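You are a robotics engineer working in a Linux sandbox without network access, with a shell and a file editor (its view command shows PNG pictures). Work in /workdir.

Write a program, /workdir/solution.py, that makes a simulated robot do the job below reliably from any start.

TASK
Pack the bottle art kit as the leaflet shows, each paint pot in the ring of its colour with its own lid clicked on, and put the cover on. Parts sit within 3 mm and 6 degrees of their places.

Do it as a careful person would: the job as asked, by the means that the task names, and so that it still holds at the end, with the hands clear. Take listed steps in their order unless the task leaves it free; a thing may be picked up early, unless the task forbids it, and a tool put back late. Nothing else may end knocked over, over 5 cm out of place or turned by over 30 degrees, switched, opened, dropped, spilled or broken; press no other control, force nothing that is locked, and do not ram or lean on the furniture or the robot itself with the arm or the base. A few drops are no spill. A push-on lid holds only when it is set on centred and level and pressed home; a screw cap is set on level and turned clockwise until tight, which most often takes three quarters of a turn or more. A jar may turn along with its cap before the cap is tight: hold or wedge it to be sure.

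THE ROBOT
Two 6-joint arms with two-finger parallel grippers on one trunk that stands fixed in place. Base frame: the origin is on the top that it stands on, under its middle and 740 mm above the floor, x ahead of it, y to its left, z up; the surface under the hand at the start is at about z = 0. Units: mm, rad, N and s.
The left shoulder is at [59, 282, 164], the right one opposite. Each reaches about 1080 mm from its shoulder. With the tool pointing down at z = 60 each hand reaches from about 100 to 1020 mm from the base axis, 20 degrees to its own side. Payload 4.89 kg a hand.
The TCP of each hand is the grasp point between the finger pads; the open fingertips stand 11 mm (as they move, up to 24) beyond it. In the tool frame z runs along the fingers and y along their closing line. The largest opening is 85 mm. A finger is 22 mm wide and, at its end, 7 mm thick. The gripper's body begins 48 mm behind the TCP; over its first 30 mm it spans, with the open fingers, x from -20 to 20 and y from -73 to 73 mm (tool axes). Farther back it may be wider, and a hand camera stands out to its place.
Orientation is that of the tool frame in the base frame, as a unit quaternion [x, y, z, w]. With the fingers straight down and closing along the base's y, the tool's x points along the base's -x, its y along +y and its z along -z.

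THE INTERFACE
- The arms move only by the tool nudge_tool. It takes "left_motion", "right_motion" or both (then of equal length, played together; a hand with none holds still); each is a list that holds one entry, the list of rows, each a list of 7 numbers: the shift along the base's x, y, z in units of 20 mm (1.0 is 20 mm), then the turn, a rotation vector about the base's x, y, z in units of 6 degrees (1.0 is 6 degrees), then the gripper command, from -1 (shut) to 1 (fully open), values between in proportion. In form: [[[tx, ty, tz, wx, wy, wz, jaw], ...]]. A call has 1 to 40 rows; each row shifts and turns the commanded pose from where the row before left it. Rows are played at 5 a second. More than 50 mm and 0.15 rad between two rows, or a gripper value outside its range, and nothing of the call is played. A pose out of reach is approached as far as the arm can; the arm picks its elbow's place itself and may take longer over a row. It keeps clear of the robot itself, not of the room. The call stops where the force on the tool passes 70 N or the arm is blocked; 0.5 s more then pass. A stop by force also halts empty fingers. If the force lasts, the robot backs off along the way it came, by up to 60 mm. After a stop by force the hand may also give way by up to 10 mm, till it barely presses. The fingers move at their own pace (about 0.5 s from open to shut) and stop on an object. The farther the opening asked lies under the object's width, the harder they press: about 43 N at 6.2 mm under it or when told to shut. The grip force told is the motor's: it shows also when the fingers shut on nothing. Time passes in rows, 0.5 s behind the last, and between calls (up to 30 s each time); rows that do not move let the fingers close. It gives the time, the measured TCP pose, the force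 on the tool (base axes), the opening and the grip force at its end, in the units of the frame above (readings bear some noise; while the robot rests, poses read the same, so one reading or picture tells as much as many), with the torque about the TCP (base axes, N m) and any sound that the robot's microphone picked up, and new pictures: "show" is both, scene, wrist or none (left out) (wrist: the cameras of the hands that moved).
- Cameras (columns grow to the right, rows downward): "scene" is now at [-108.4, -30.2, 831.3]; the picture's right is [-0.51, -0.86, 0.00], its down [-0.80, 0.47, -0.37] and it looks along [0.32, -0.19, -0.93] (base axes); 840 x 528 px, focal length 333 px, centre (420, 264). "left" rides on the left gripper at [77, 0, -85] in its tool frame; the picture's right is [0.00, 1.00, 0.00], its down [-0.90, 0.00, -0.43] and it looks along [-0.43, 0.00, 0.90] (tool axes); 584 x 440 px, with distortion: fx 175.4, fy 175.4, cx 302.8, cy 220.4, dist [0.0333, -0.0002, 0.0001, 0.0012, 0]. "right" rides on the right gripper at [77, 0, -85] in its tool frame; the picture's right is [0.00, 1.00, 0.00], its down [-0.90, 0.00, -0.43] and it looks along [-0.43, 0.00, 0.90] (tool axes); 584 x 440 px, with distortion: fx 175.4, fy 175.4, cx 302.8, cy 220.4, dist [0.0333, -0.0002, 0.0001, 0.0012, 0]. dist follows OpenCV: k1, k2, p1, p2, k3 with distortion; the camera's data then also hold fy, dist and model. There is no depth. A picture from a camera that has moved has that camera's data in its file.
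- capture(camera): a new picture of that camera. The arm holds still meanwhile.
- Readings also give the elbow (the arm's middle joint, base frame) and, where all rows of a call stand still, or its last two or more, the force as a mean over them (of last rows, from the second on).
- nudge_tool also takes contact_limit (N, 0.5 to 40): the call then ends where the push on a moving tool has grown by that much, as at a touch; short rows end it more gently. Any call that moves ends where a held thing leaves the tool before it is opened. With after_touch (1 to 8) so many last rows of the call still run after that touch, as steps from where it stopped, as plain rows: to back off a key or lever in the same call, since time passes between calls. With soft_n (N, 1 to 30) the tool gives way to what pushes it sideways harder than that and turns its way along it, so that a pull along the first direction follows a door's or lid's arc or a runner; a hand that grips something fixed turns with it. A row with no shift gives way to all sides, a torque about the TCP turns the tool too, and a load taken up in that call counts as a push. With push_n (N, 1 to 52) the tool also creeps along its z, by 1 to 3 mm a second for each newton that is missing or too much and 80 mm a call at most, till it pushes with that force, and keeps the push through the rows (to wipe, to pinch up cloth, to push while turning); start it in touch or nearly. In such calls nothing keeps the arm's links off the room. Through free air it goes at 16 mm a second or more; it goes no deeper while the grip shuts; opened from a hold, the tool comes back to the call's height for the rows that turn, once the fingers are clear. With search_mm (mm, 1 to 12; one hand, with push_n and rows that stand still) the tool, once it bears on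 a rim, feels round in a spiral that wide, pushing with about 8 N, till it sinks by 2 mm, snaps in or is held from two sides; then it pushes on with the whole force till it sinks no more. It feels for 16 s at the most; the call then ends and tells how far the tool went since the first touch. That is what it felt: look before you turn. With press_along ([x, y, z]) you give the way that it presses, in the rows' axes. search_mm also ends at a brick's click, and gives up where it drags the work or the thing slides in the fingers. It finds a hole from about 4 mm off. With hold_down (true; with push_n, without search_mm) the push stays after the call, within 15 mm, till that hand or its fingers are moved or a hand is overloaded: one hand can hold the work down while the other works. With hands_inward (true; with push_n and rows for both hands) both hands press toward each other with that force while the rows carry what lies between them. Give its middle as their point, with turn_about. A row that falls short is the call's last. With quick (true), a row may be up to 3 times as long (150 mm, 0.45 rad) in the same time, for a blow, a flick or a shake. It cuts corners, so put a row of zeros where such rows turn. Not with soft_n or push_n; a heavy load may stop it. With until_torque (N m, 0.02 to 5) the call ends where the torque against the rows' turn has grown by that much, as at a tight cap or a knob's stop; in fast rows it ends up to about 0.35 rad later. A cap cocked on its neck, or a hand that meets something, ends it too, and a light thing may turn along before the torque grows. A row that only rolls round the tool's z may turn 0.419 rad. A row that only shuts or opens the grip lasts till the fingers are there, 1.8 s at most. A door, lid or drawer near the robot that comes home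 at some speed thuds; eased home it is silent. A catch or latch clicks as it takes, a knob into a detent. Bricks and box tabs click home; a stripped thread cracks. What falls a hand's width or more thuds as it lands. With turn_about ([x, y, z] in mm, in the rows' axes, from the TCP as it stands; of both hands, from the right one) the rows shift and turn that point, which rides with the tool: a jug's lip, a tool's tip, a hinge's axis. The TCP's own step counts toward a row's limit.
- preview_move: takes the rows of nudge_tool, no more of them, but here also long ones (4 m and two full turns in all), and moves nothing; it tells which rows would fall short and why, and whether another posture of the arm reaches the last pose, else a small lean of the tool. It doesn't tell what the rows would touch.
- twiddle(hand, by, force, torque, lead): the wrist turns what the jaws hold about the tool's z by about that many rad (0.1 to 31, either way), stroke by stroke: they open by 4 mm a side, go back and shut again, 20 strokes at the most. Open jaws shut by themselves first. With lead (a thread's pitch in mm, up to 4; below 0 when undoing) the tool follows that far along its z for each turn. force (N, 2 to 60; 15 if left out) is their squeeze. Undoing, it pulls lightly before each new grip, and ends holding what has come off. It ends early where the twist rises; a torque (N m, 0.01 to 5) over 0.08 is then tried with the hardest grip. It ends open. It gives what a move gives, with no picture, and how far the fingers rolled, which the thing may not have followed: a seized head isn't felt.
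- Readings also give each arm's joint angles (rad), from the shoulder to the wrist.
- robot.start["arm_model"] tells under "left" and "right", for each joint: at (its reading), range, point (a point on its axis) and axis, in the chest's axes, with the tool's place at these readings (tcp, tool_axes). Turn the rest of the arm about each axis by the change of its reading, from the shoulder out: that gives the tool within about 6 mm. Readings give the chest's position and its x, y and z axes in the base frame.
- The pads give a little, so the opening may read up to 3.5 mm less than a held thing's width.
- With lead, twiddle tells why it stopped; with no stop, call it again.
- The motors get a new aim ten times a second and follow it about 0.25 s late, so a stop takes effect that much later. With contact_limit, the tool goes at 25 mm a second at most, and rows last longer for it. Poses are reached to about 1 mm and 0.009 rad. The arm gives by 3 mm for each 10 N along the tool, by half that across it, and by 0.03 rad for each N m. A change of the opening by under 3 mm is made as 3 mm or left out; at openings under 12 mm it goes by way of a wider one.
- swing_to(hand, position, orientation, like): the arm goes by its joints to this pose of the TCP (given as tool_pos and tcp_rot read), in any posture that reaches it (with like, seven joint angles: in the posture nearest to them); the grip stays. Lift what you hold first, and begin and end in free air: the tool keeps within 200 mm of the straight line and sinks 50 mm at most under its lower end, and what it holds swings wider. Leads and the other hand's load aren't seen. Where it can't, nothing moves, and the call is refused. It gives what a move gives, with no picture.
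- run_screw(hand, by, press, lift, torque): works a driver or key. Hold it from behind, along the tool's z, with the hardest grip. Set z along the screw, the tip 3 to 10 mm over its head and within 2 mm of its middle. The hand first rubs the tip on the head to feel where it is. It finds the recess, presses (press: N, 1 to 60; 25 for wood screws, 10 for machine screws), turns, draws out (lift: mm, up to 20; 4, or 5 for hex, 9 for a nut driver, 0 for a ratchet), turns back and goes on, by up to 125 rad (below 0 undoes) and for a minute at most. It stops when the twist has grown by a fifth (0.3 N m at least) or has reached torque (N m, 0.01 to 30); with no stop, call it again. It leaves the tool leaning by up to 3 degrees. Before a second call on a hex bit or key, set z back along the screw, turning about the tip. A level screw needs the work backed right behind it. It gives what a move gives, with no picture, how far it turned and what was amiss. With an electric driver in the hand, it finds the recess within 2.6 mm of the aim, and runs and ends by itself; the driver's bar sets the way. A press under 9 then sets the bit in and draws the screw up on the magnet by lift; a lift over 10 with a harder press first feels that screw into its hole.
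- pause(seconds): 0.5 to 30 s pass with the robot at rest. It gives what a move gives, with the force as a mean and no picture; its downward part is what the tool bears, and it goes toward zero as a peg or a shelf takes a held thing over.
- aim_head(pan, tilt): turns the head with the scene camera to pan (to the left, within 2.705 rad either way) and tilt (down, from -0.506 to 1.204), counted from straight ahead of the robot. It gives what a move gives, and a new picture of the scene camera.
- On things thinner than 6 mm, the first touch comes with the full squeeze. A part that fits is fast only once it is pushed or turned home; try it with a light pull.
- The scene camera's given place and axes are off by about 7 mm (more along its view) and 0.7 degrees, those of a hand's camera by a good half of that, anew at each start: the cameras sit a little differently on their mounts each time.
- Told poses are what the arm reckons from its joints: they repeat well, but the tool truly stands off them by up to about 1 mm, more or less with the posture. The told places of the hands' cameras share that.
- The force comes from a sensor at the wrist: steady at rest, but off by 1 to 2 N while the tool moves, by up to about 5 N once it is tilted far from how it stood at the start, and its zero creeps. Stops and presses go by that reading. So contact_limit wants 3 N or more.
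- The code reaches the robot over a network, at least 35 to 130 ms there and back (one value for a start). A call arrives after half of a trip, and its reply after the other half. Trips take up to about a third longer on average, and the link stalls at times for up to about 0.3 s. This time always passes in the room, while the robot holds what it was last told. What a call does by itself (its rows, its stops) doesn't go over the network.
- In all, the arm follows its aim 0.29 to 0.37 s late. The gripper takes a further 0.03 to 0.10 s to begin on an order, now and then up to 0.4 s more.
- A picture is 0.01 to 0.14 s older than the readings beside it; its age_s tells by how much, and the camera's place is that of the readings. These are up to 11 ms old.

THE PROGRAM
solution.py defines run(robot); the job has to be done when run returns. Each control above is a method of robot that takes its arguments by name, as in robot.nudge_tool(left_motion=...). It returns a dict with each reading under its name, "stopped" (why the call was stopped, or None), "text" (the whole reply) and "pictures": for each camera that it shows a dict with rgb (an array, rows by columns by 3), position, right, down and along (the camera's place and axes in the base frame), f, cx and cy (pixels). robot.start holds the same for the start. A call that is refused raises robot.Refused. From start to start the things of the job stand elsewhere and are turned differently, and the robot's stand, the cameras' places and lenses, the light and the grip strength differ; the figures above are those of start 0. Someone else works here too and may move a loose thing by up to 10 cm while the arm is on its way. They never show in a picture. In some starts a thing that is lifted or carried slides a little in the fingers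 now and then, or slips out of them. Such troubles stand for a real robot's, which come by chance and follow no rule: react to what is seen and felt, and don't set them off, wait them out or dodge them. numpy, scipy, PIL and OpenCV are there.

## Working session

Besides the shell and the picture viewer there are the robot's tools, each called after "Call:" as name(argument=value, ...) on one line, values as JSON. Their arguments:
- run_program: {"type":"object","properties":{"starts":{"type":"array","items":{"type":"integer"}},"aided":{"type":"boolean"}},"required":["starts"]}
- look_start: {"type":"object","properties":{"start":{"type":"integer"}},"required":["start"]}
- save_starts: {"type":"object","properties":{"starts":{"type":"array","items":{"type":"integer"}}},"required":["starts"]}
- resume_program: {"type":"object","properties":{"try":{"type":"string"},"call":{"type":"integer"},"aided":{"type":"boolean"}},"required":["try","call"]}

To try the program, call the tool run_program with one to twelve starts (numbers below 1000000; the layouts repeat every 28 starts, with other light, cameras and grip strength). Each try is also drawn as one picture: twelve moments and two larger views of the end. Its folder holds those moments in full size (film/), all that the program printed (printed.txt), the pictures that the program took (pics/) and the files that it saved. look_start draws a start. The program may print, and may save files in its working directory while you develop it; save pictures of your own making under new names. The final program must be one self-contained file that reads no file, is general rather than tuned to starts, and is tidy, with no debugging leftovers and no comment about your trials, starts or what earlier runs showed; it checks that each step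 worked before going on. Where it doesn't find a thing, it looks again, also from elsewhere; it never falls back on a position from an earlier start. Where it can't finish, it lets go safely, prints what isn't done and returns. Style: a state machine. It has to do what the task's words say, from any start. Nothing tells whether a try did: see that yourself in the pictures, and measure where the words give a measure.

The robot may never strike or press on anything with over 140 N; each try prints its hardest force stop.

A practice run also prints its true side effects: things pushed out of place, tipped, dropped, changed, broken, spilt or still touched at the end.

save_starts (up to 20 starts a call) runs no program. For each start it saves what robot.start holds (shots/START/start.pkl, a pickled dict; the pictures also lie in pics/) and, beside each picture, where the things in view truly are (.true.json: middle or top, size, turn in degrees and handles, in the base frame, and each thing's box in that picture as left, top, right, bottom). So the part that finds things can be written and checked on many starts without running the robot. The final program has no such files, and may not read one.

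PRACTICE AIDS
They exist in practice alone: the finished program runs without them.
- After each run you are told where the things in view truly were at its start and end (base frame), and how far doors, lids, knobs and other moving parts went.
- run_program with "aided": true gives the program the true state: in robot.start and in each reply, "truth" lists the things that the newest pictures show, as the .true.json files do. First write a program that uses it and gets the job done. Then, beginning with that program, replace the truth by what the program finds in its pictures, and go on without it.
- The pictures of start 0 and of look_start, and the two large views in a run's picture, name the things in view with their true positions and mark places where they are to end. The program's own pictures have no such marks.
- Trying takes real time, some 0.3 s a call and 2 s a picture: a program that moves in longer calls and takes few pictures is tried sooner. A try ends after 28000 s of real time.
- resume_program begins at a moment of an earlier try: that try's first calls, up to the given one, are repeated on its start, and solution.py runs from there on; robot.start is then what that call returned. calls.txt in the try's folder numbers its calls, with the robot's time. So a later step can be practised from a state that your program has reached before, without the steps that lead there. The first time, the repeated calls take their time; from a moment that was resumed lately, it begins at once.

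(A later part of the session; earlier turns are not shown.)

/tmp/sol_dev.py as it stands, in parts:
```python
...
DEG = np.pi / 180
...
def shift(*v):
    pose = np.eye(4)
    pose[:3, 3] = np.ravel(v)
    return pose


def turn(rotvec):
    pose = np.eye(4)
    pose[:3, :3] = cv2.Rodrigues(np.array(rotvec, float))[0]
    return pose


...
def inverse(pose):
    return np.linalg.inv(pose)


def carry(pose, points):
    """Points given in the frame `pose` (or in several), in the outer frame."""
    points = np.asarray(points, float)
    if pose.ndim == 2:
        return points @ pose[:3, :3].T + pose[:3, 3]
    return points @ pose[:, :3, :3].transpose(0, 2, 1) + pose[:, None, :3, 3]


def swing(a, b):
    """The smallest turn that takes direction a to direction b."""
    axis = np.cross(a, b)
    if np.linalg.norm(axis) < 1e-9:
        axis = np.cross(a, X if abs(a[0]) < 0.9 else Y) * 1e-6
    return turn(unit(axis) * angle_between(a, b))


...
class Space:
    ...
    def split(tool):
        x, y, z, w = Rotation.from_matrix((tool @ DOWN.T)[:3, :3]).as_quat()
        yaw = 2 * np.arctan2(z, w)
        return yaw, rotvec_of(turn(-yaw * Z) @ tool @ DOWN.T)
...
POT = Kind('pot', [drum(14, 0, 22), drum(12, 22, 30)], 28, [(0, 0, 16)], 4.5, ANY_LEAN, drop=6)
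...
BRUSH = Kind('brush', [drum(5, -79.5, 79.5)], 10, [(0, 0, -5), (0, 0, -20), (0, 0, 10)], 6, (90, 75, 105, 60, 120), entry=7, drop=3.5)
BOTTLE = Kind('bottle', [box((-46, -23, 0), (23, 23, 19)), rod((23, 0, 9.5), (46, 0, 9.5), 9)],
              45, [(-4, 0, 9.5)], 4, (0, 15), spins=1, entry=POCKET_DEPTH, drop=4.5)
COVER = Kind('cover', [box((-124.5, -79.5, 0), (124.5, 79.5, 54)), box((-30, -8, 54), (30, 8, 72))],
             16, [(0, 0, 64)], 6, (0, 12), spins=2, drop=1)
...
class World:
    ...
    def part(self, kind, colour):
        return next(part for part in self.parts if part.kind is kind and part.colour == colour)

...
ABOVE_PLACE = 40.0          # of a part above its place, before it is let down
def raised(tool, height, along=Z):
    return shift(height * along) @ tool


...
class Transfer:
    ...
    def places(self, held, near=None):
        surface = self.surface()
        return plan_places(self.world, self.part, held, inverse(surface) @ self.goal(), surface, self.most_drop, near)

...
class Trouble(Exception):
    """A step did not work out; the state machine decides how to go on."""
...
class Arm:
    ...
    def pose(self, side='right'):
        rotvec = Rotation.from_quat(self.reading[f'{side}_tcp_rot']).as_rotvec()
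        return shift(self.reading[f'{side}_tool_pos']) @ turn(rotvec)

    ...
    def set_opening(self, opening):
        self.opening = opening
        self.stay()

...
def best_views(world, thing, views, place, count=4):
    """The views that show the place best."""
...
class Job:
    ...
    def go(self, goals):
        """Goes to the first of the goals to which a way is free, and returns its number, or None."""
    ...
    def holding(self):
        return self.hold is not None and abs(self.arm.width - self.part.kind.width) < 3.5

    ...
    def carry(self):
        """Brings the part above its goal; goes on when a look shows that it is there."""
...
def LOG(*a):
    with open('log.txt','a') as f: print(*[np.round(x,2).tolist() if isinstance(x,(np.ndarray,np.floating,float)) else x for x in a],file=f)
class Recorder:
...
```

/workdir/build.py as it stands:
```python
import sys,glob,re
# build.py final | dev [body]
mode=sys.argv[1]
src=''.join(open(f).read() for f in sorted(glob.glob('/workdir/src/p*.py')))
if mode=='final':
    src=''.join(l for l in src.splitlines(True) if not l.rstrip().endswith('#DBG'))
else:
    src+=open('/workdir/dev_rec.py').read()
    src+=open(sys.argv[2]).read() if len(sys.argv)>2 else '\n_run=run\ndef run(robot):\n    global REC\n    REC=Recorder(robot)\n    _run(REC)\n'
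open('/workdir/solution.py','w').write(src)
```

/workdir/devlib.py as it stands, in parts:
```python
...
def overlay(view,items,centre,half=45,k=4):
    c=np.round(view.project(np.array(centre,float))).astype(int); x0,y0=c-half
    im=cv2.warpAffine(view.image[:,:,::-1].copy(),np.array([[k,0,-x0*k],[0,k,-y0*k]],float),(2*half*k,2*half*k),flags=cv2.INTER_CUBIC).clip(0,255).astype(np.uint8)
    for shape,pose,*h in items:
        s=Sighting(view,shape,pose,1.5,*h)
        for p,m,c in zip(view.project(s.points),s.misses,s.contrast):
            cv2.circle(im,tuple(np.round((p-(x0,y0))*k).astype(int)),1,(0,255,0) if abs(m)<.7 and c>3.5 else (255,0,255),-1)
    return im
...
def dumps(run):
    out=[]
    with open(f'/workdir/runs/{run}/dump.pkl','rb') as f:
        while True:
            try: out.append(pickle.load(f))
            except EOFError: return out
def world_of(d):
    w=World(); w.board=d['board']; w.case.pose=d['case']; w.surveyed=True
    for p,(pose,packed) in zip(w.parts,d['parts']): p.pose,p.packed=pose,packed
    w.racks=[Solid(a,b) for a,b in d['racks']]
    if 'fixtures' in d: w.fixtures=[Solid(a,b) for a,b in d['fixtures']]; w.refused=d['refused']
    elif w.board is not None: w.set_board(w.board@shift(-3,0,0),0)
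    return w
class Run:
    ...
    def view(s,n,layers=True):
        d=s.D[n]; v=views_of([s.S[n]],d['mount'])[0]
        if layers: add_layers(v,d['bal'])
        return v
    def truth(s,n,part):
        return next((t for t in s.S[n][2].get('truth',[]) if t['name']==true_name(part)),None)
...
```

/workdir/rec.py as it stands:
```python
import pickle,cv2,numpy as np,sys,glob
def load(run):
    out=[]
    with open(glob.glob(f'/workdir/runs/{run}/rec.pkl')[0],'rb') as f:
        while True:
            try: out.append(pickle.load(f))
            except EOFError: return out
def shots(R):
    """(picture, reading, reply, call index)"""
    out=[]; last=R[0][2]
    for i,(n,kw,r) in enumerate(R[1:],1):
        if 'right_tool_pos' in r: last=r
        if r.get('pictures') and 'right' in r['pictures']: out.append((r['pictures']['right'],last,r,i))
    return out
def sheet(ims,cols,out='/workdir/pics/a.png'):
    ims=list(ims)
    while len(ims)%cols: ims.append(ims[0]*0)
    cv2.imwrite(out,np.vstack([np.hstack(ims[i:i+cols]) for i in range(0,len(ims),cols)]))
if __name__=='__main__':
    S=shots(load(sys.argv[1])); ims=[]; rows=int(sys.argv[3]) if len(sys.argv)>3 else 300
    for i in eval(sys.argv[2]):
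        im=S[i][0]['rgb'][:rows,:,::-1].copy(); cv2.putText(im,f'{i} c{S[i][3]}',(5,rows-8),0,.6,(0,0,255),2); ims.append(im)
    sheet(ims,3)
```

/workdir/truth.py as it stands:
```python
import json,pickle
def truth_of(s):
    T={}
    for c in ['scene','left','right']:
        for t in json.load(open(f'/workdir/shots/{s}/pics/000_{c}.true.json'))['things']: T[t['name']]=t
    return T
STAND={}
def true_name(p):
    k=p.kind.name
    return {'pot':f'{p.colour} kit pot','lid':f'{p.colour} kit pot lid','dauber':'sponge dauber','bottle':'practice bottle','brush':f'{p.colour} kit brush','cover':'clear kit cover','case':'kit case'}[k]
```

```bash
cd /workdir && cat > setb.sh <<'E'
#!/bin/sh
# setb.sh RUNPREFIX : context of setbacks
for f in runs/$1*/log.txt; do grep -v "  case\|  hold\|  push\|changed by as much\|heard\|  audit" $f | grep -B${2:-2} -A${3:-2} "SETBACK\|STUCK" | cut -c1-170 | sed "s|^|$(echo $f | cut -d/ -f2 | cut -d_ -f2 | cut -c6-) |"; done
E
sh setb.sh 024 2 2; cat > endcheck.py <<'E'
from devlib import *
import sys,glob,os
for run in sorted(os.path.basename(r) for r in glob.glob(f'runs/{sys.argv[1]}*')):
    R=load(run); T={}
    for _,_,r in R:
        for t in r.get('truth') or []: T[t['name']]=t
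    d=dumps(run)[-1]; w=world_of(d)
    c=T['kit case']; Rm=swing(Z,w.case.pose[:3,2])@turn(c['yaw']*DEG*Z)
    case=shift(c['centre'])@Rm@shift(0,0,4)
    out=[]
    for p in w.parts:
        if p.kind is POT: continue
        t=T[true_name(p)]; loc=carry(inverse(case),np.array(t['centre'],float))-carry(p.place,p.kind.middle)
        dy=(t['yaw']-c['yaw']+90)%180-90 if p.kind in (BOTTLE,BRUSH,COVER) else 0
        out.append(f"{p.colour[:2]}{p.kind.name[0]} {np.hypot(*loc[:2]):.1f}/{loc[2]:.1f}"+(f'/{dy:.0f}' if dy else ''))
    print(run,' '.join(out))
E
python3 endcheck.py 024
```

```text
32   grip 224 31.1 [0.13, -0.65, 0.62] [0.2, -0.4, 0.5]
32   call 226 [419.5, 160.6, 107.3] F [0.3, -0.3, -0.3] w 17.0 stopped in row 7 (right hand): the held thing left the tool; the commanded pose is now the []
32 SETBACK 226 the load has moved in the fingers
32 LOST white lid
32 found white lid 0.96 0.82 [429.1, 179.58, 14.35] tilt 0.0 False 
36   grip 196 30.8 [0.21, -0.16, 0.04] [0.0, -0.2, 0.5]
36   call 198 [325.7, 204.1, 106.2] F [0.3, 0.2, 0.3] w 17.6 stopped in row 11 (right hand): the held thing left the tool; the commanded pose is now th []
36 SETBACK 198 the load has moved in the fingers
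36 LOST black lid
36 found black lid 0.96 0.97 [346.07, 257.93, 14.25] tilt 0.0 False 
36 --
36   look 209 True 0.92 50.22 [0.03, 0.06, 0.25] [346.09, 257.99, 14.5] 
36   grip 212 17.2 [0.19, 0.11, -0.38] [0.1, -0.2, 0.0]
36 SETBACK 212 the fingers did not close on the black lid
36 LOST black lid
36 found black lid 0.88 0.94 [301.93, 317.52, 14.54] tilt 0.0 False 
36 --
36   grip 289 14.0 [-0.35, -0.09, -0.55] [0.4, 0.1, 0.6]
36   held 0.4 34.17 | loose 0.86 [0.02, -0.03, 2.95, 0.01, -0.5, 0.0] SLID
36 SETBACK 292 the sponge dauber has shifted between the fingers
36   held 0.9 33.23 | loose 0.9 [-0.11, -0.03, -0.1, 0.0, -0.01, 0.0] 
36   load 294 [405.01, -13.49, 68.64] T[405, -14, 69] y142 t0 off [115.39, 29.97, 0.27]
42   grip 131 31.3 [-0.61, 0.41, -0.14] [-1.0, -0.5, 1.9]
42   held 0.65 47.58 | loose 0.93 [-0.97, -0.02, 2.07, 0.01, 0.9, -0.01] SLID
42 SETBACK 134 the blue lid has shifted between the fingers
42   held 0.96 47.15 | loose 0.96 [0.03, -0.02, 0.07, 0.0, 0.08, -0.0] 
42   load 136 [314.54, -123.77, 55.18] T[314, -124, 56] y43 t1 off [243.14, -7.63, 6.25]
51   grip 89 30.8 [-0.07, 0.44, -0.39] [0.6, -0.2, 0.1]
51   call 91 [184.8, -119.5, 105.4] F [0.6, 0.0, -0.2] w 17.2 stopped in row 17 (right hand): the held thing left the tool; the commanded pose is now th []
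51 SETBACK 91 the load has moved in the fingers
51 LOST green lid
51 found green lid 0.93 0.9 [213.36, -74.27, 14.67] tilt 0.0 False T[214, -74, 14] y-87 t0
51 --
51   look 303 True 0.96 134.92 [0.39, 0.05, 0.69] [272.47, -448.1, 24.0] T[272, -447, 24] y-90 t9
51   grip 306 9.9 [0.01, -0.07, -0.26] [-0.2, -0.1, 0.1]
51 SETBACK 307 no way is free for the purple brush
51 SETBACK 307 no way is free for the purple brush
51   held 0.95 44.58 | loose 0.95 [-0.02, -0.06, -0.04, 0.0, -0.03, -0.06] 
51   load 309 [353.7, -82.38, 53.44] T[354, -83, 53] y1 t7 off [261.79, -0.55, 9.11]
51 --
51   plan orange brush cost 3.91 lean [14.97] open 28 spot None
51   SHORT 329 189.53 [201.01, -357.25, 128.4] [-9.04, -48.59, 148.47, 90.93, 101.89, 44.73]
51 SETBACK 329 the arm was held up on its way
51 CHOOSE orange brush 329 534 [220.39, -21.51, 82.15]
51   plan orange brush cost 3.91 lean [14.97] open 28 spot NoneTraceback (most recent call last):
  File "/workdir/endcheck.py", line 13, in <module>
    t=T[true_name(p)]; loc=carry(inverse(case),np.array(t['centre'],float))-carry(p.place,p.kind.middle)
      ~^^^^^^^^^^^^^^
KeyError: 'black kit pot lid'
```

```bash
cd /workdir && sed -i "s/t=T\[true_name(p)\]; /t=T.get(true_name(p))\n        if t is None: continue\n        /" endcheck.py && python3 endcheck.py 024 && cat > b_drop.py <<'E'

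_run=run
_carry=Job.carry
def _dropping(self):
    rng=_RNG; part=self.part
    i=self.world.parts.index(part)
    if self.transfer.spot is None and not self.tries[part,'dropped'] and i>=_FIRST and self.holding():
        self.tries[part,'dropped']=1
        if rng.random()<_P:
            ways=self.transfer.places(self.hold.pose)
            if ways:
                for _ in range(8):
                    xy=carry(self.world.case.pose,(rng.uniform(-120,120),rng.uniform(-75,75),0))
                    tool=raised(ways[0][1],ABOVE_PLACE+8)
                    mid=carry(tool@self.hold.pose,part.kind.middle)
                    tool=shift((xy-mid)*(1,1,0))@tool
                    if self.go([tool]) is not None:
                        self.arm.set_opening(part.kind.width+12)
                        LOG('DROPPED',REC.n,str(part),carry(inverse(self.world.case.pose),xy))
                        raise Trouble(f'test drop of the {part}')
    return _carry(self)
Job.carry=_dropping
MOST_SETBACKS=60
def run(robot):
    global REC,_RNG,_FIRST,_P
    _RNG=np.random.default_rng(int(robot.start['pictures']['right']['rgb'].sum()))
    _FIRST=int(_RNG.choice(FIRSTS)); _P=0.7
    REC=Recorder(robot)
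    _run(REC)
FIRSTS=[0,3,6,9,12]
E
python3 build.py dev b_drop.py
```

```text
024_start29 grl 1.1/-0.3 yel 1.1/-0.3 bll 1.3/-0.2 whl 0.2/-0.3 rel 1.3/-0.2 spd 0.6/-0.1 whb 0.8/0.4/1 pub 1.1/-0.7 orb 0.4/-0.7/1 clc 0.0/-0.0
024_start32 grl 1.0/-0.2 yel 1.0/-0.2 bll 1.5/-0.3 rel 1.1/-0.4 spd 0.0/0.1 whb 1.0/0.7 pub 1.0/-0.9 orb 1.5/-0.8 clc 0.1/-0.0
024_start34 grl 1.0/-0.1 yel 0.5/-0.2 bll 0.4/-0.2 rel 0.9/-0.3 spd 1.0/0.4 whb 1.0/0.8 pub 1.4/-0.2/1 orb 1.4/-0.1 clc 0.8/0.0/1
024_start36 grl 0.0/-0.3 yel 0.0/-0.3 bll 0.0/-0.3 whl 0.0/-0.3 rel 0.0/-0.3 spd 1.0/0.0 whb 1.0/0.5 pub 1.0/-0.7 orb 0.0/-0.7 clc 0.0/-0.0
024_start39 grl 1.1/-0.3 yel 1.4/0.0 bll 1.1/0.2 rel 1.1/0.1 spd 1.7/0.4 whb 0.7/-0.2 pub 1.7/-0.5 orb 1.6/-0.5 clc 0.7/0.0
024_start42 grl 1.2/-0.6 yel 0.6/-0.4 bll 0.2/-1.1 rel 1.0/0.0 spd 1.0/-0.1 whb 0.7/-0.7 pub 1.6/-0.9 orb 1.7/-1.1 clc 1.1/-0.7
024_start50 grl 1.3/-0.3 yel 0.9/-0.2 bll 1.1/-0.2 bll 1.2/-0.3 whl 1.6/-0.2 rel 1.1/-0.2 spd 0.3/-0.1 whb 0.8/0.4/-1 pub 1.3/-0.7/-1 orb 1.4/-0.7/-1 clc 0.0/-0.0
024_start51 grl 0.5/-0.8 yel 0.9/-0.7 bll 0.3/-0.7 bll 1.0/-0.2 whl 1.1/-0.3 rel 0.5/-1.1 spd 0.4/-0.1 whb 0.5/0.4/-1 pub 0.7/-0.2 orb 0.7/-0.6 clc 0.2/0.1
```

Call:
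run_program(starts=[33,41,43,44,49,53], aided=true)

```text
start 33: the program ran to its end; ended at 677 s after 411 calls; force stops 0; side effects: none; picture: runs/025_start33/film.png
truly, at the start (base frame, mm): kit case middle [262.0, -78.0, 26.0], turned -90.0 degrees; blue kit pot middle [337.0, 118.0, 24.0], turned -49.0 degrees; yellow kit pot middle [55.0, 136.0, 15.0], turned 168.0 degrees; green kit pot middle [118.0, 11.0, 15.0], turned 24.0 degrees; red kit pot middle [180.0, 224.0, 24.0], turned -173.0 degrees; white kit pot middle [44.0, 275.0, 15.0], turned 7.0 degrees; black kit pot middle [274.0, 285.0, 24.0], turned -94.0 degrees; practice bottle middle [419.0, 17.0, 19.0], turned 178.0 degrees; sponge dauber middle [330.0, -273.0, 29.0], turned 104.0 degrees; orange kit brush middle [222.0, -348.0, 24.0], turned -90.0 degrees; purple kit brush middle [272.0, -348.0, 24.0], turned -90.0 degrees; clear kit cover middle [428.0, -433.0, 45.0], turned -172.0 degrees; blue kit pot lid middle [375.0, 287.0, 14.0], turned 69.0 degrees; yellow kit pot lid middle [520.0, 175.0, 10.0], turned -83.0 degrees; green kit pot lid middle [372.0, 168.0, 14.0], turned 11.0 degrees; red kit pot lid middle [422.0, -73.0, 14.0], turned -122.0 degrees
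truly, at the end (base frame, mm): kit case middle [262.0, -78.0, 26.0], turned -90.0 degrees; blue kit pot middle [314.0, 18.0, 33.0], turned 27.0 degrees; yellow kit pot middle [314.0, -29.0, 33.0], turned 171.0 degrees; green kit pot middle [313.0, -77.0, 33.0], turned -178.0 degrees; red kit pot middle [180.0, 224.0, 24.0], turned -173.0 degrees; white kit pot middle [44.0, 275.0, 15.0], turned 7.0 degrees; black kit pot middle [96.0, -71.0, 15.0], turned 37.0 degrees; practice bottle middle [419.0, 17.0, 19.0], turned 178.0 degrees; sponge dauber middle [330.0, -273.0, 29.0], turned 104.0 degrees; orange kit brush middle [222.0, -347.0, 24.0], turned -90.0 degrees; purple kit brush middle [272.0, -347.0, 24.0], turned -90.0 degrees; clear kit cover middle [428.0, -433.0, 45.0], turned -172.0 degrees; blue kit pot lid middle [314.0, 18.0, 46.0], turned 140.0 degrees; yellow kit pot lid middle [314.0, -29.0, 46.0], turned -135.0 degrees; green kit pot lid middle [313.0, -77.0, 46.0], turned -125.0 degrees; red kit pot lid middle [422.0, -73.0, 14.0], turned -123.0 degrees
Setback: the arm was held up on its way.
Setback: test drop of the green pot.
Setback: test drop of the yellow pot.
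Setback: test drop of the blue pot.
Setback: test drop of the yellow lid.
Setback: test drop of the blue lid.
Setback: test drop of the black pot.
Cannot go on: not found: black pot.
Not done: black pot, white pot, red pot, black lid, white lid, red lid, sponge dauber, white bottle, purple brush, orange brush, clear cover.

start 41: the program ran to its end; ended at 421 s after 297 calls; force stops 0; side effects: none; picture: runs/025_start41/film.png
truly, at the start (base frame, mm): kit case middle [262.0, -78.0, 26.0], turned -90.0 degrees; blue kit pot middle [305.0, 302.0, 24.0], turned 63.0 degrees; yellow kit pot middle [147.0, 129.0, 15.0], turned -140.0 degrees; green kit pot middle [337.0, 247.0, 24.0], turned -21.0 degrees; red kit pot middle [194.0, 229.0, 24.0], turned -25.0 degrees; white kit pot middle [210.0, 339.0, 24.0], turned 7.0 degrees; black kit pot middle [284.0, 254.0, 24.0], turned -8.0 degrees; practice bottle middle [441.0, -37.0, 19.0], turned 113.0 degrees; sponge dauber middle [452.0, -107.0, 29.0], turned -151.0 degrees; orange kit brush middle [222.0, -347.0, 24.0], turned -90.0 degrees; purple kit brush middle [272.0, -347.0, 24.0], turned -90.0 degrees; clear kit cover middle [417.0, -358.0, 45.0], turned -90.0 degrees; blue kit pot lid middle [415.0, 49.0, 14.0], turned -165.0 degrees; yellow kit pot lid middle [471.0, 251.0, 14.0], turned 38.0 degrees; green kit pot lid middle [474.0, 47.0, 14.0], turned 6.0 degrees; red kit pot lid middle [512.0, 196.0, 12.0], turned 112.0 degrees
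truly, at the end (base frame, mm): kit case middle [262.0, -78.0, 26.0], turned -90.0 degrees; blue kit pot middle [305.0, 302.0, 24.0], turned 63.0 degrees; yellow kit pot middle [250.0, -171.0, 37.0], turned -180.0 degrees; green kit pot middle [313.0, -77.0, 33.0], turned -42.0 degrees; red kit pot middle [194.0, 229.0, 24.0], turned -25.0 degrees; white kit pot middle [210.0, 339.0, 24.0], turned 7.0 degrees; black kit pot middle [284.0, 254.0, 24.0], turned -8.0 degrees; practice bottle middle [441.0, -37.0, 19.0], turned 113.0 degrees; sponge dauber middle [452.0, -107.0, 29.0], turned -151.0 degrees; orange kit brush middle [222.0, -347.0, 24.0], turned -90.0 degrees; purple kit brush middle [272.0, -347.0, 24.0], turned -90.0 degrees; clear kit cover middle [417.0, -358.0, 45.0], turned -90.0 degrees; blue kit pot lid middle [415.0, 49.0, 14.0], turned -165.0 degrees; yellow kit pot lid middle [471.0, 251.0, 14.0], turned 38.0 degrees; green kit pot lid middle [474.0, 47.0, 14.0], turned 6.0 degrees; red kit pot lid middle [512.0, 196.0, 12.0], turned 112.0 degrees
Setback: test drop of the green pot.
Setback: test drop of the yellow pot.
Setback: the fingers did not close on the yellow pot.
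Cannot go on: not found: yellow pot.
Not done: yellow pot, blue pot, green lid, yellow lid, blue lid, black pot, white pot, red pot, black lid, white lid, red lid, sponge dauber, white bottle, purple brush, orange brush, clear cover.

start 43: the program ran to its end; ended at 524 s after 392 calls; force stops 0; side effects: none; picture: runs/025_start43/film.png
truly, at the start (base frame, mm): kit case middle [262.0, -78.0, 26.0], turned -90.0 degrees; blue kit pot middle [129.0, -2.0, 15.0], turned -126.0 degrees; yellow kit pot middle [202.0, 308.0, 24.0], turned 151.0 degrees; green kit pot middle [271.0, 292.0, 24.0], turned -62.0 degrees; red kit pot middle [59.0, 111.0, 15.0], turned -66.0 degrees; white kit pot middle [114.0, 134.0, 15.0], turned -89.0 degrees; black kit pot middle [287.0, 112.0, 24.0], turned -90.0 degrees; practice bottle middle [412.0, 39.0, 19.0], turned 69.0 degrees; sponge dauber middle [478.0, -266.0, 29.0], turned 107.0 degrees; orange kit brush middle [222.0, -348.0, 24.0], turned -90.0 degrees; purple kit brush middle [272.0, -348.0, 24.0], turned -90.0 degrees; clear kit cover middle [463.0, -397.0, 45.0], turned 175.0 degrees; blue kit pot lid middle [513.0, 188.0, 12.0], turned 165.0 degrees; yellow kit pot lid middle [350.0, 156.0, 14.0], turned 159.0 degrees; green kit pot lid middle [438.0, 176.0, 14.0], turned 21.0 degrees; red kit pot lid middle [422.0, 112.0, 14.0], turned -90.0 degrees
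truly, at the end (base frame, mm): kit case middle [262.0, -78.0, 26.0], turned -90.0 degrees; blue kit pot middle [313.0, 17.0, 33.0], turned 129.0 degrees; yellow kit pot middle [313.0, -30.0, 33.0], turned 148.0 degrees; green kit pot middle [314.0, -77.0, 33.0], turned -62.0 degrees; red kit pot middle [59.0, 111.0, 15.0], turned -66.0 degrees; white kit pot middle [114.0, 134.0, 15.0], turned -89.0 degrees; black kit pot middle [287.0, 112.0, 24.0], turned -90.0 degrees; practice bottle middle [412.0, 39.0, 19.0], turned 69.0 degrees; sponge dauber middle [478.0, -266.0, 29.0], turned 107.0 degrees; orange kit brush middle [222.0, -347.0, 24.0], turned -90.0 degrees; purple kit brush middle [272.0, -348.0, 24.0], turned -90.0 degrees; clear kit cover middle [463.0, -397.0, 45.0], turned 174.0 degrees; blue kit pot lid middle [513.0, 188.0, 12.0], turned 165.0 degrees; yellow kit pot lid middle [312.0, -175.0, 28.0], turned 176.0 degrees; green kit pot lid middle [314.0, -77.0, 46.0], turned -100.0 degrees; red kit pot lid middle [422.0, 112.0, 14.0], turned -90.0 degrees
Setback: test drop of the yellow lid.
Setback: the fingers did not close on the yellow lid.
Setback: the fingers did not close on the yellow lid.
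Cannot go on: not found: yellow lid.
Not done: yellow lid, blue lid, black pot, white pot, red pot, black lid, white lid, red lid, sponge dauber, white bottle, purple brush, orange brush, clear cover.

start 44: the program ran to its end; ended at 342 s after 231 calls; force stops 0; side effects: none; picture: runs/025_start44/film.png
truly, at the start (base frame, mm): kit case middle [262.0, -78.0, 26.0], turned -90.0 degrees; blue kit pot middle [305.0, 120.0, 24.0], turned -80.0 degrees; yellow kit pot middle [187.0, 280.0, 24.0], turned -55.0 degrees; green kit pot middle [311.0, 245.0, 24.0], turned 19.0 degrees; red kit pot middle [107.0, 92.0, 15.0], turned -153.0 degrees; white kit pot middle [127.0, 196.0, 15.0], turned 159.0 degrees; black kit pot middle [241.0, 172.0, 24.0], turned -58.0 degrees; practice bottle middle [457.0, -26.0, 19.0], turned -11.0 degrees; sponge dauber middle [415.0, -184.0, 29.0], turned -35.0 degrees; orange kit brush middle [222.0, -348.0, 24.0], turned -90.0 degrees; purple kit brush middle [272.0, -348.0, 24.0], turned -90.0 degrees; clear kit cover middle [417.0, -358.0, 45.0], turned -90.0 degrees; blue kit pot lid middle [372.0, 265.0, 14.0], turned -8.0 degrees; yellow kit pot lid middle [471.0, 83.0, 14.0], turned 150.0 degrees; green kit pot lid middle [388.0, -1.0, 14.0], turned -99.0 degrees; red kit pot lid middle [416.0, 172.0, 14.0], turned 132.0 degrees
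truly, at the end (base frame, mm): kit case middle [262.0, -78.0, 26.0], turned -90.0 degrees; blue kit pot middle [305.0, 120.0, 24.0], turned -80.0 degrees; yellow kit pot middle [312.0, 20.0, 37.0], turned 157.0 degrees; green kit pot middle [313.0, -77.0, 33.0], turned 19.0 degrees; red kit pot middle [107.0, 92.0, 15.0], turned -153.0 degrees; white kit pot middle [127.0, 196.0, 15.0], turned 159.0 degrees; black kit pot middle [241.0, 172.0, 24.0], turned -58.0 degrees; practice bottle middle [457.0, -26.0, 19.0], turned -11.0 degrees; sponge dauber middle [415.0, -184.0, 29.0], turned -35.0 degrees; orange kit brush middle [222.0, -348.0, 24.0], turned -90.0 degrees; purple kit brush middle [272.0, -348.0, 24.0], turned -90.0 degrees; clear kit cover middle [417.0, -358.0, 45.0], turned -90.0 degrees; blue kit pot lid middle [372.0, 265.0, 14.0], turned -9.0 degrees; yellow kit pot lid middle [471.0, 83.0, 14.0], turned 150.0 degrees; green kit pot lid middle [388.0, -1.0, 14.0], turned -99.0 degrees; red kit pot lid middle [416.0, 172.0, 14.0], turned 132.0 degrees
Setback: the fingers did not close on the yellow pot.
Setback: test drop of the yellow pot.
Cannot go on: not found: yellow pot.
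Not done: yellow pot, blue pot, green lid, yellow lid, blue lid, black pot, white pot, red pot, black lid, white lid, red lid, sponge dauber, white bottle, purple brush, orange brush, clear cover.

start 49: the program ran to its end; ended at 713 s after 444 calls; force stops 0; side effects: none; picture: runs/025_start49/film.png
truly, at the start (base frame, mm): kit case middle [262.0, -78.0, 26.0], turned -90.0 degrees; blue kit pot middle [239.0, 93.0, 24.0], turned 154.0 degrees; yellow kit pot middle [49.0, 144.0, 15.0], turned 21.0 degrees; green kit pot middle [341.0, 305.0, 24.0], turned -10.0 degrees; red kit pot middle [120.0, 241.0, 15.0], turned 133.0 degrees; white kit pot middle [101.0, 61.0, 15.0], turned 27.0 degrees; black kit pot middle [281.0, 181.0, 24.0], turned -30.0 degrees; practice bottle middle [462.0, -34.0, 19.0], turned -167.0 degrees; sponge dauber middle [435.0, -142.0, 29.0], turned 171.0 degrees; orange kit brush middle [222.0, -348.0, 24.0], turned -90.0 degrees; purple kit brush middle [272.0, -348.0, 24.0], turned -90.0 degrees; clear kit cover middle [417.0, -358.0, 45.0], turned -90.0 degrees; blue kit pot lid middle [470.0, 275.0, 14.0], turned -175.0 degrees; yellow kit pot lid middle [471.0, 325.0, 14.0], turned 180.0 degrees; green kit pot lid middle [383.0, -86.0, 14.0], turned -56.0 degrees; red kit pot lid middle [392.0, 297.0, 14.0], turned 156.0 degrees
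truly, at the end (base frame, mm): kit case middle [262.0, -78.0, 26.0], turned -90.0 degrees; blue kit pot middle [314.0, 18.0, 33.0], turned -153.0 degrees; yellow kit pot middle [313.0, -29.0, 33.0], turned 35.0 degrees; green kit pot middle [315.0, -76.0, 33.0], turned -10.0 degrees; red kit pot middle [268.0, 18.0, 33.0], turned 30.0 degrees; white kit pot middle [268.0, -30.0, 33.0], turned -62.0 degrees; practice bottle middle [247.0, -109.0, 56.0], turned -106.0 degrees; sponge dauber middle [291.0, -121.0, 39.0], turned -23.0 degrees; orange kit brush middle [222.0, -347.0, 24.0], turned -90.0 degrees; purple kit brush middle [272.0, -347.0, 24.0], turned -90.0 degrees; clear kit cover middle [417.0, -358.0, 45.0], turned -90.0 degrees; blue kit pot lid middle [314.0, 18.0, 46.0], turned -165.0 degrees; yellow kit pot lid middle [313.0, -29.0, 46.0], turned -90.0 degrees; green kit pot lid middle [315.0, -76.0, 46.0], turned -161.0 degrees; red kit pot lid middle [268.0, 18.0, 46.0], turned 96.0 degrees; white kit pot lid middle [268.0, -30.0, 46.0], turned 113.0 degrees
Setback: the fingers did not close on the blue pot.
Setback: test drop of the white bottle.
Cannot go on: not found: white bottle.
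Not done: white bottle, purple brush, orange brush, clear cover.

start 53: the program ran to its end; ended at 1175 s after 892 calls; force stops 0; side effects: none; picture: runs/025_start53/film.png
truly, at the start (base frame, mm): kit case middle [262.0, -78.0, 26.0], turned -90.0 degrees; blue kit pot middle [326.0, 182.0, 24.0], turned -82.0 degrees; yellow kit pot middle [-8.0, 112.0, 15.0], turned 1.0 degrees; green kit pot middle [246.0, 192.0, 24.0], turned -162.0 degrees; red kit pot middle [185.0, 260.0, 24.0], turned 167.0 degrees; white kit pot middle [201.0, 326.0, 24.0], turned 131.0 degrees; black kit pot middle [249.0, 268.0, 24.0], turned -57.0 degrees; practice bottle middle [446.0, 25.0, 19.0], turned 0.0 degrees; sponge dauber middle [457.0, -107.0, 29.0], turned -176.0 degrees; orange kit brush middle [222.0, -348.0, 24.0], turned -90.0 degrees; purple kit brush middle [272.0, -348.0, 24.0], turned -90.0 degrees; clear kit cover middle [417.0, -358.0, 45.0], turned -90.0 degrees; blue kit pot lid middle [399.0, -77.0, 14.0], turned -63.0 degrees; yellow kit pot lid middle [514.0, 241.0, 11.0], turned -118.0 degrees; green kit pot lid middle [374.0, 165.0, 14.0], turned 165.0 degrees; red kit pot lid middle [381.0, 337.0, 14.0], turned -66.0 degrees
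truly, at the end (base frame, mm): kit case middle [263.0, -77.0, 26.0], turned -90.0 degrees; blue kit pot middle [314.0, 17.0, 33.0], turned -38.0 degrees; yellow kit pot middle [315.0, -28.0, 33.0], turned 85.0 degrees; green kit pot middle [315.0, -76.0, 33.0], turned -163.0 degrees; red kit pot middle [185.0, 260.0, 24.0], turned 167.0 degrees; white kit pot middle [201.0, 326.0, 24.0], turned 131.0 degrees; black kit pot middle [249.0, 268.0, 24.0], turned -57.0 degrees; practice bottle middle [446.0, 25.0, 19.0], turned 0.0 degrees; sponge dauber middle [457.0, -107.0, 29.0], turned -176.0 degrees; orange kit brush middle [222.0, -347.0, 24.0], turned -90.0 degrees; purple kit brush middle [272.0, -347.0, 24.0], turned -90.0 degrees; clear kit cover middle [417.0, -358.0, 45.0], turned -90.0 degrees; blue kit pot lid middle [399.0, -77.0, 14.0], turned -63.0 degrees; yellow kit pot lid middle [310.0, -10.0, 46.0], turned -116.0 degrees; green kit pot lid middle [315.0, -76.0, 46.0], turned 41.0 degrees; red kit pot lid middle [381.0, 337.0, 14.0], turned -66.0 degrees
Setback: test drop of the yellow pot.
Setback: test drop of the green lid.
Setback: the green lid has shifted between the fingers.
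Setback: test drop of the yellow lid.
Setback: the fingers did not close on the yellow lid.
Setback: the yellow lid has shifted between the fingers.
Setback: the yellow lid has shifted between the fingers.
Setback: the yellow lid keeps meeting the rim of its seat.
Setback: the yellow lid has shifted between the fingers.
Setback: the yellow lid keeps meeting the rim of its seat.
Setback: the yellow lid keeps meeting the rim of its seat.
Setback: the yellow lid keeps meeting the rim of its seat.
Setback: the yellow lid keeps meeting the rim of its seat.
Setback: the yellow lid keeps meeting the rim of its seat.
Setback: the yellow lid keeps meeting the rim of its seat.
Setback: no way is free for the yellow lid.
Setback: no way is free for the yellow lid.
Setback: no way is free for the yellow lid.
Setback: no way is free for the yellow lid.
Setback: no way is free for the yellow lid.
Cannot go on: not found: yellow lid.
Not done: yellow lid, blue lid, black pot, white pot, red pot, black lid, white lid, red lid, sponge dauber, white bottle, purple brush, orange brush, clear cover.
```

```bash
cd /workdir && cat > t29.py <<'E'
from devlib import *
import sys,glob,os,re
def drops(prefix):
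    for run in sorted(os.path.basename(r) for r in glob.glob(f'runs/{prefix}*')):
        L=open(f'runs/{run}/log.txt').read().splitlines(); r=None
        for i,l in enumerate(L):
            if l.startswith('DROPPED'):
                r=r or Run(run); n=int(l.split()[1]); name=' '.join(l.split()[2:4])
                ns=[m for m in r.D if m>n][:4]
                w=world_of(r.D[ns[0]]); p=next(q for q in w.parts if str(q)==name)
                t=next((r.truth(m,p) for m in ns if r.truth(m,p)),None)
                yield run,r,n,ns,w,p,t,next((x for x in L[i:] if x.startswith(('found','STUCK'))),'')
if __name__=='__main__':
    ims=[]
    for run,r,n,ns,w,p,t,f in drops(sys.argv[1]):
        loc=None if t is None else carry(inverse(w.case.pose),np.array(t['centre'],float)).round()
        print(run,n,p,loc,t and t['tilt'],'|',f[:95])
        c=np.array(t['centre'],float) if t else w.case.pose[:3,3]
        V=[r.view(m,False) for m in ns]; v=(best_views(w,p,V,c) or V)[0]
        ims.append(overlay(v,[],c,50,3))
    sheet(ims,5)
E
python3 t29.py 025
```

```text
025_start33 48 green pot [-205.  -33.   -7.] 90 | found green pot 0.88 0.87 [229.25, 126.62, 23.6] tilt 91.05 False T[229, 127, 23] y-175 t90
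025_start33 92 yellow pot [ 81. -67.  16.] 0 | found yellow pot 0.73 0.85 [195.35, -159.13, 44.98] tilt 0.0 False T[195, -159, 45] y-173 t0
025_start33 124 blue pot [119. 175.  -7.] 90 | found blue pot 0.92 0.94 [436.59, -196.95, 23.74] tilt 90.86 False T[437, -197, 23] y158 t90
025_start33 181 yellow lid [-18. -32.   5.] 0 | found yellow lid 0.81 0.77 [229.98, -60.16, 34.94] tilt 0.0 False T[230, -60, 35] y-45 t0
025_start33 219 blue lid [-63.   2.   5.] 0 | found blue lid 0.95 0.71 [264.01, -15.04, 35.48] tilt 0.0 False T[264, -15, 35] y109 t0
025_start33 257 black pot [  -6. -166.  -15.] 180 | STUCK 410 not found: black pot
025_start41 47 green pot [-67.  44.  15.] 0 | found green pot 0.78 0.87 [305.78, -10.99, 45.09] tilt 0.0 False T[306, -11, 45] y-27 t0
025_start41 79 yellow pot [95. -6.  7.] 90 | found yellow pot 0.49 0.51 [255.0, -180.8, 44.31] tilt 82.89 False T[256, -173, 37] y-179 t90
025_start43 112 yellow lid [98. 51. -2.] 0 | found yellow lid 0.72 0.51 [310.78, -176.63, 35.4] tilt 0.0 False T[312, -176, 28] y176 t0
025_start44 77 yellow pot [-98.  50.   7.] 145 | STUCK 230 not found: yellow pot
025_start49 290 white bottle [ 31. -16.  26.] 45 | STUCK 443 not found: white bottle
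025_start53 62 yellow pot [105.  39.  11.] 66 | found yellow pot 0.8 0.61 [299.34, -181.71, 43.02] tilt 73.39 False T[300, -183, 41] y-18 t66
025_start53 123 green lid [  4. -64.   5.] 0 | found green lid 0.88 0.7 [196.61, -82.32, 35.5] tilt 0.0 False T[197, -82, 35] y41 t0
025_start53 175 yellow lid [-95.   6.   5.] 141 | found yellow lid 0.88 0.63 [266.91, 16.79, 35.39] tilt 0.0 False T[268, 17, 35] y-38 t141
```

View /workdir/pics/a.png

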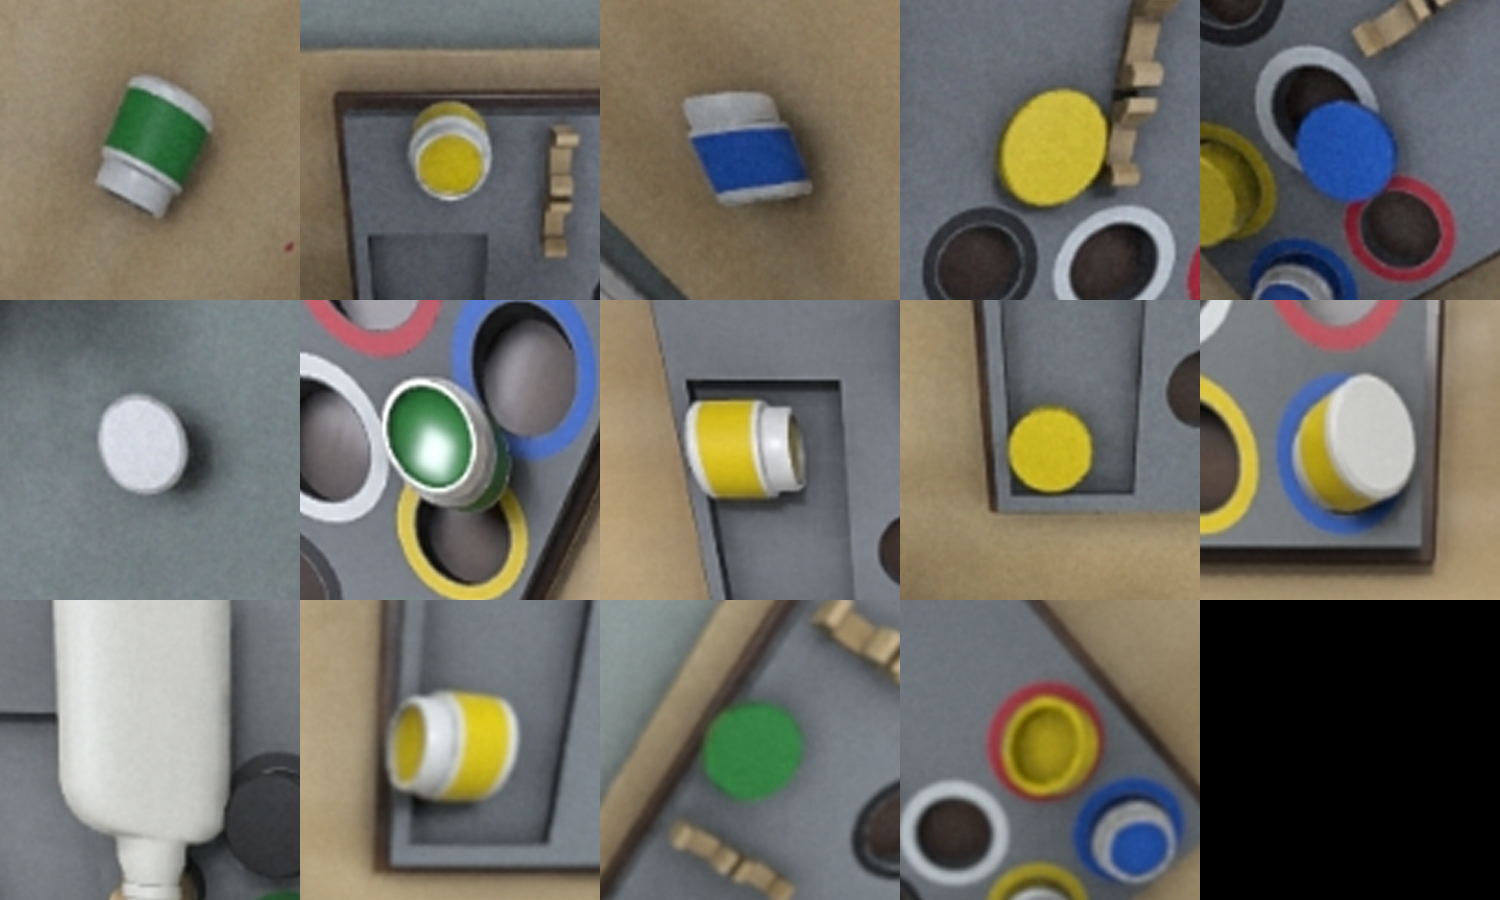

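```bash
cd /workdir && ls && wc -l src/*.py && cat build.py
```

```text
a.txt
b.txt
b_drop.py
b_survey.py
body.py
build.py
cal
dev_rec.py
devlib.py
ed.py
endcheck.py
fix5.pkl
hold0.pkl
hold1.pkl
met1.py
met2.py
mont.py
mounts.pkl
ortho.py
par.sh
pics
prevdata.pkl
rec.py
runs
selffit.pkl
setb.sh
shots
show.py
solution.py
src
start0
t10.py
t11.py
t12.py
t13.py
t14.py
t15.py
t16.py
t17.py
t18.py
t19.py
t2.py
t20.py
t21.py
t22.py
t23.py
t24.py
t25.py
t26.py
t27.py
t28.py
t29.py
t3.py
t4.py
t5.py
t6.py
t7.py
t8.py
t9.py
t_fitself.py
t_fitself2.py
t_fitself3.py
t_hold.py
t_kin.py
t_plan.py
t_prev.py
t_short.py
t_slide.py
tab.py
top0.pkl
top1.pkl
truth.py
vis0.py
xlib.py
   295 src/p1_geom.py
   163 src/p2_kit.py
   287 src/p3_plan.py
   105 src/p4_arm.py
   315 src/p5_fit.py
   410 src/p6_find.py
   477 src/p7_job.py
  2052 total
import sys,glob,re
# build.py final | dev [body]
mode=sys.argv[1]
src=''.join(open(f).read() for f in sorted(glob.glob('/workdir/src/p*.py')))
if mode=='final':
    src=''.join(l for l in src.splitlines(True) if not l.rstrip().endswith('#DBG'))
else:
    src+=open('/workdir/dev_rec.py').read()
    src+=open(sys.argv[2]).read() if len(sys.argv)>2 else '\n_run=run\ndef run(robot):\n    global REC\n    REC=Recorder(robot)\n    _run(REC)\n'
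open('/workdir/solution.py','w').write(src)
```

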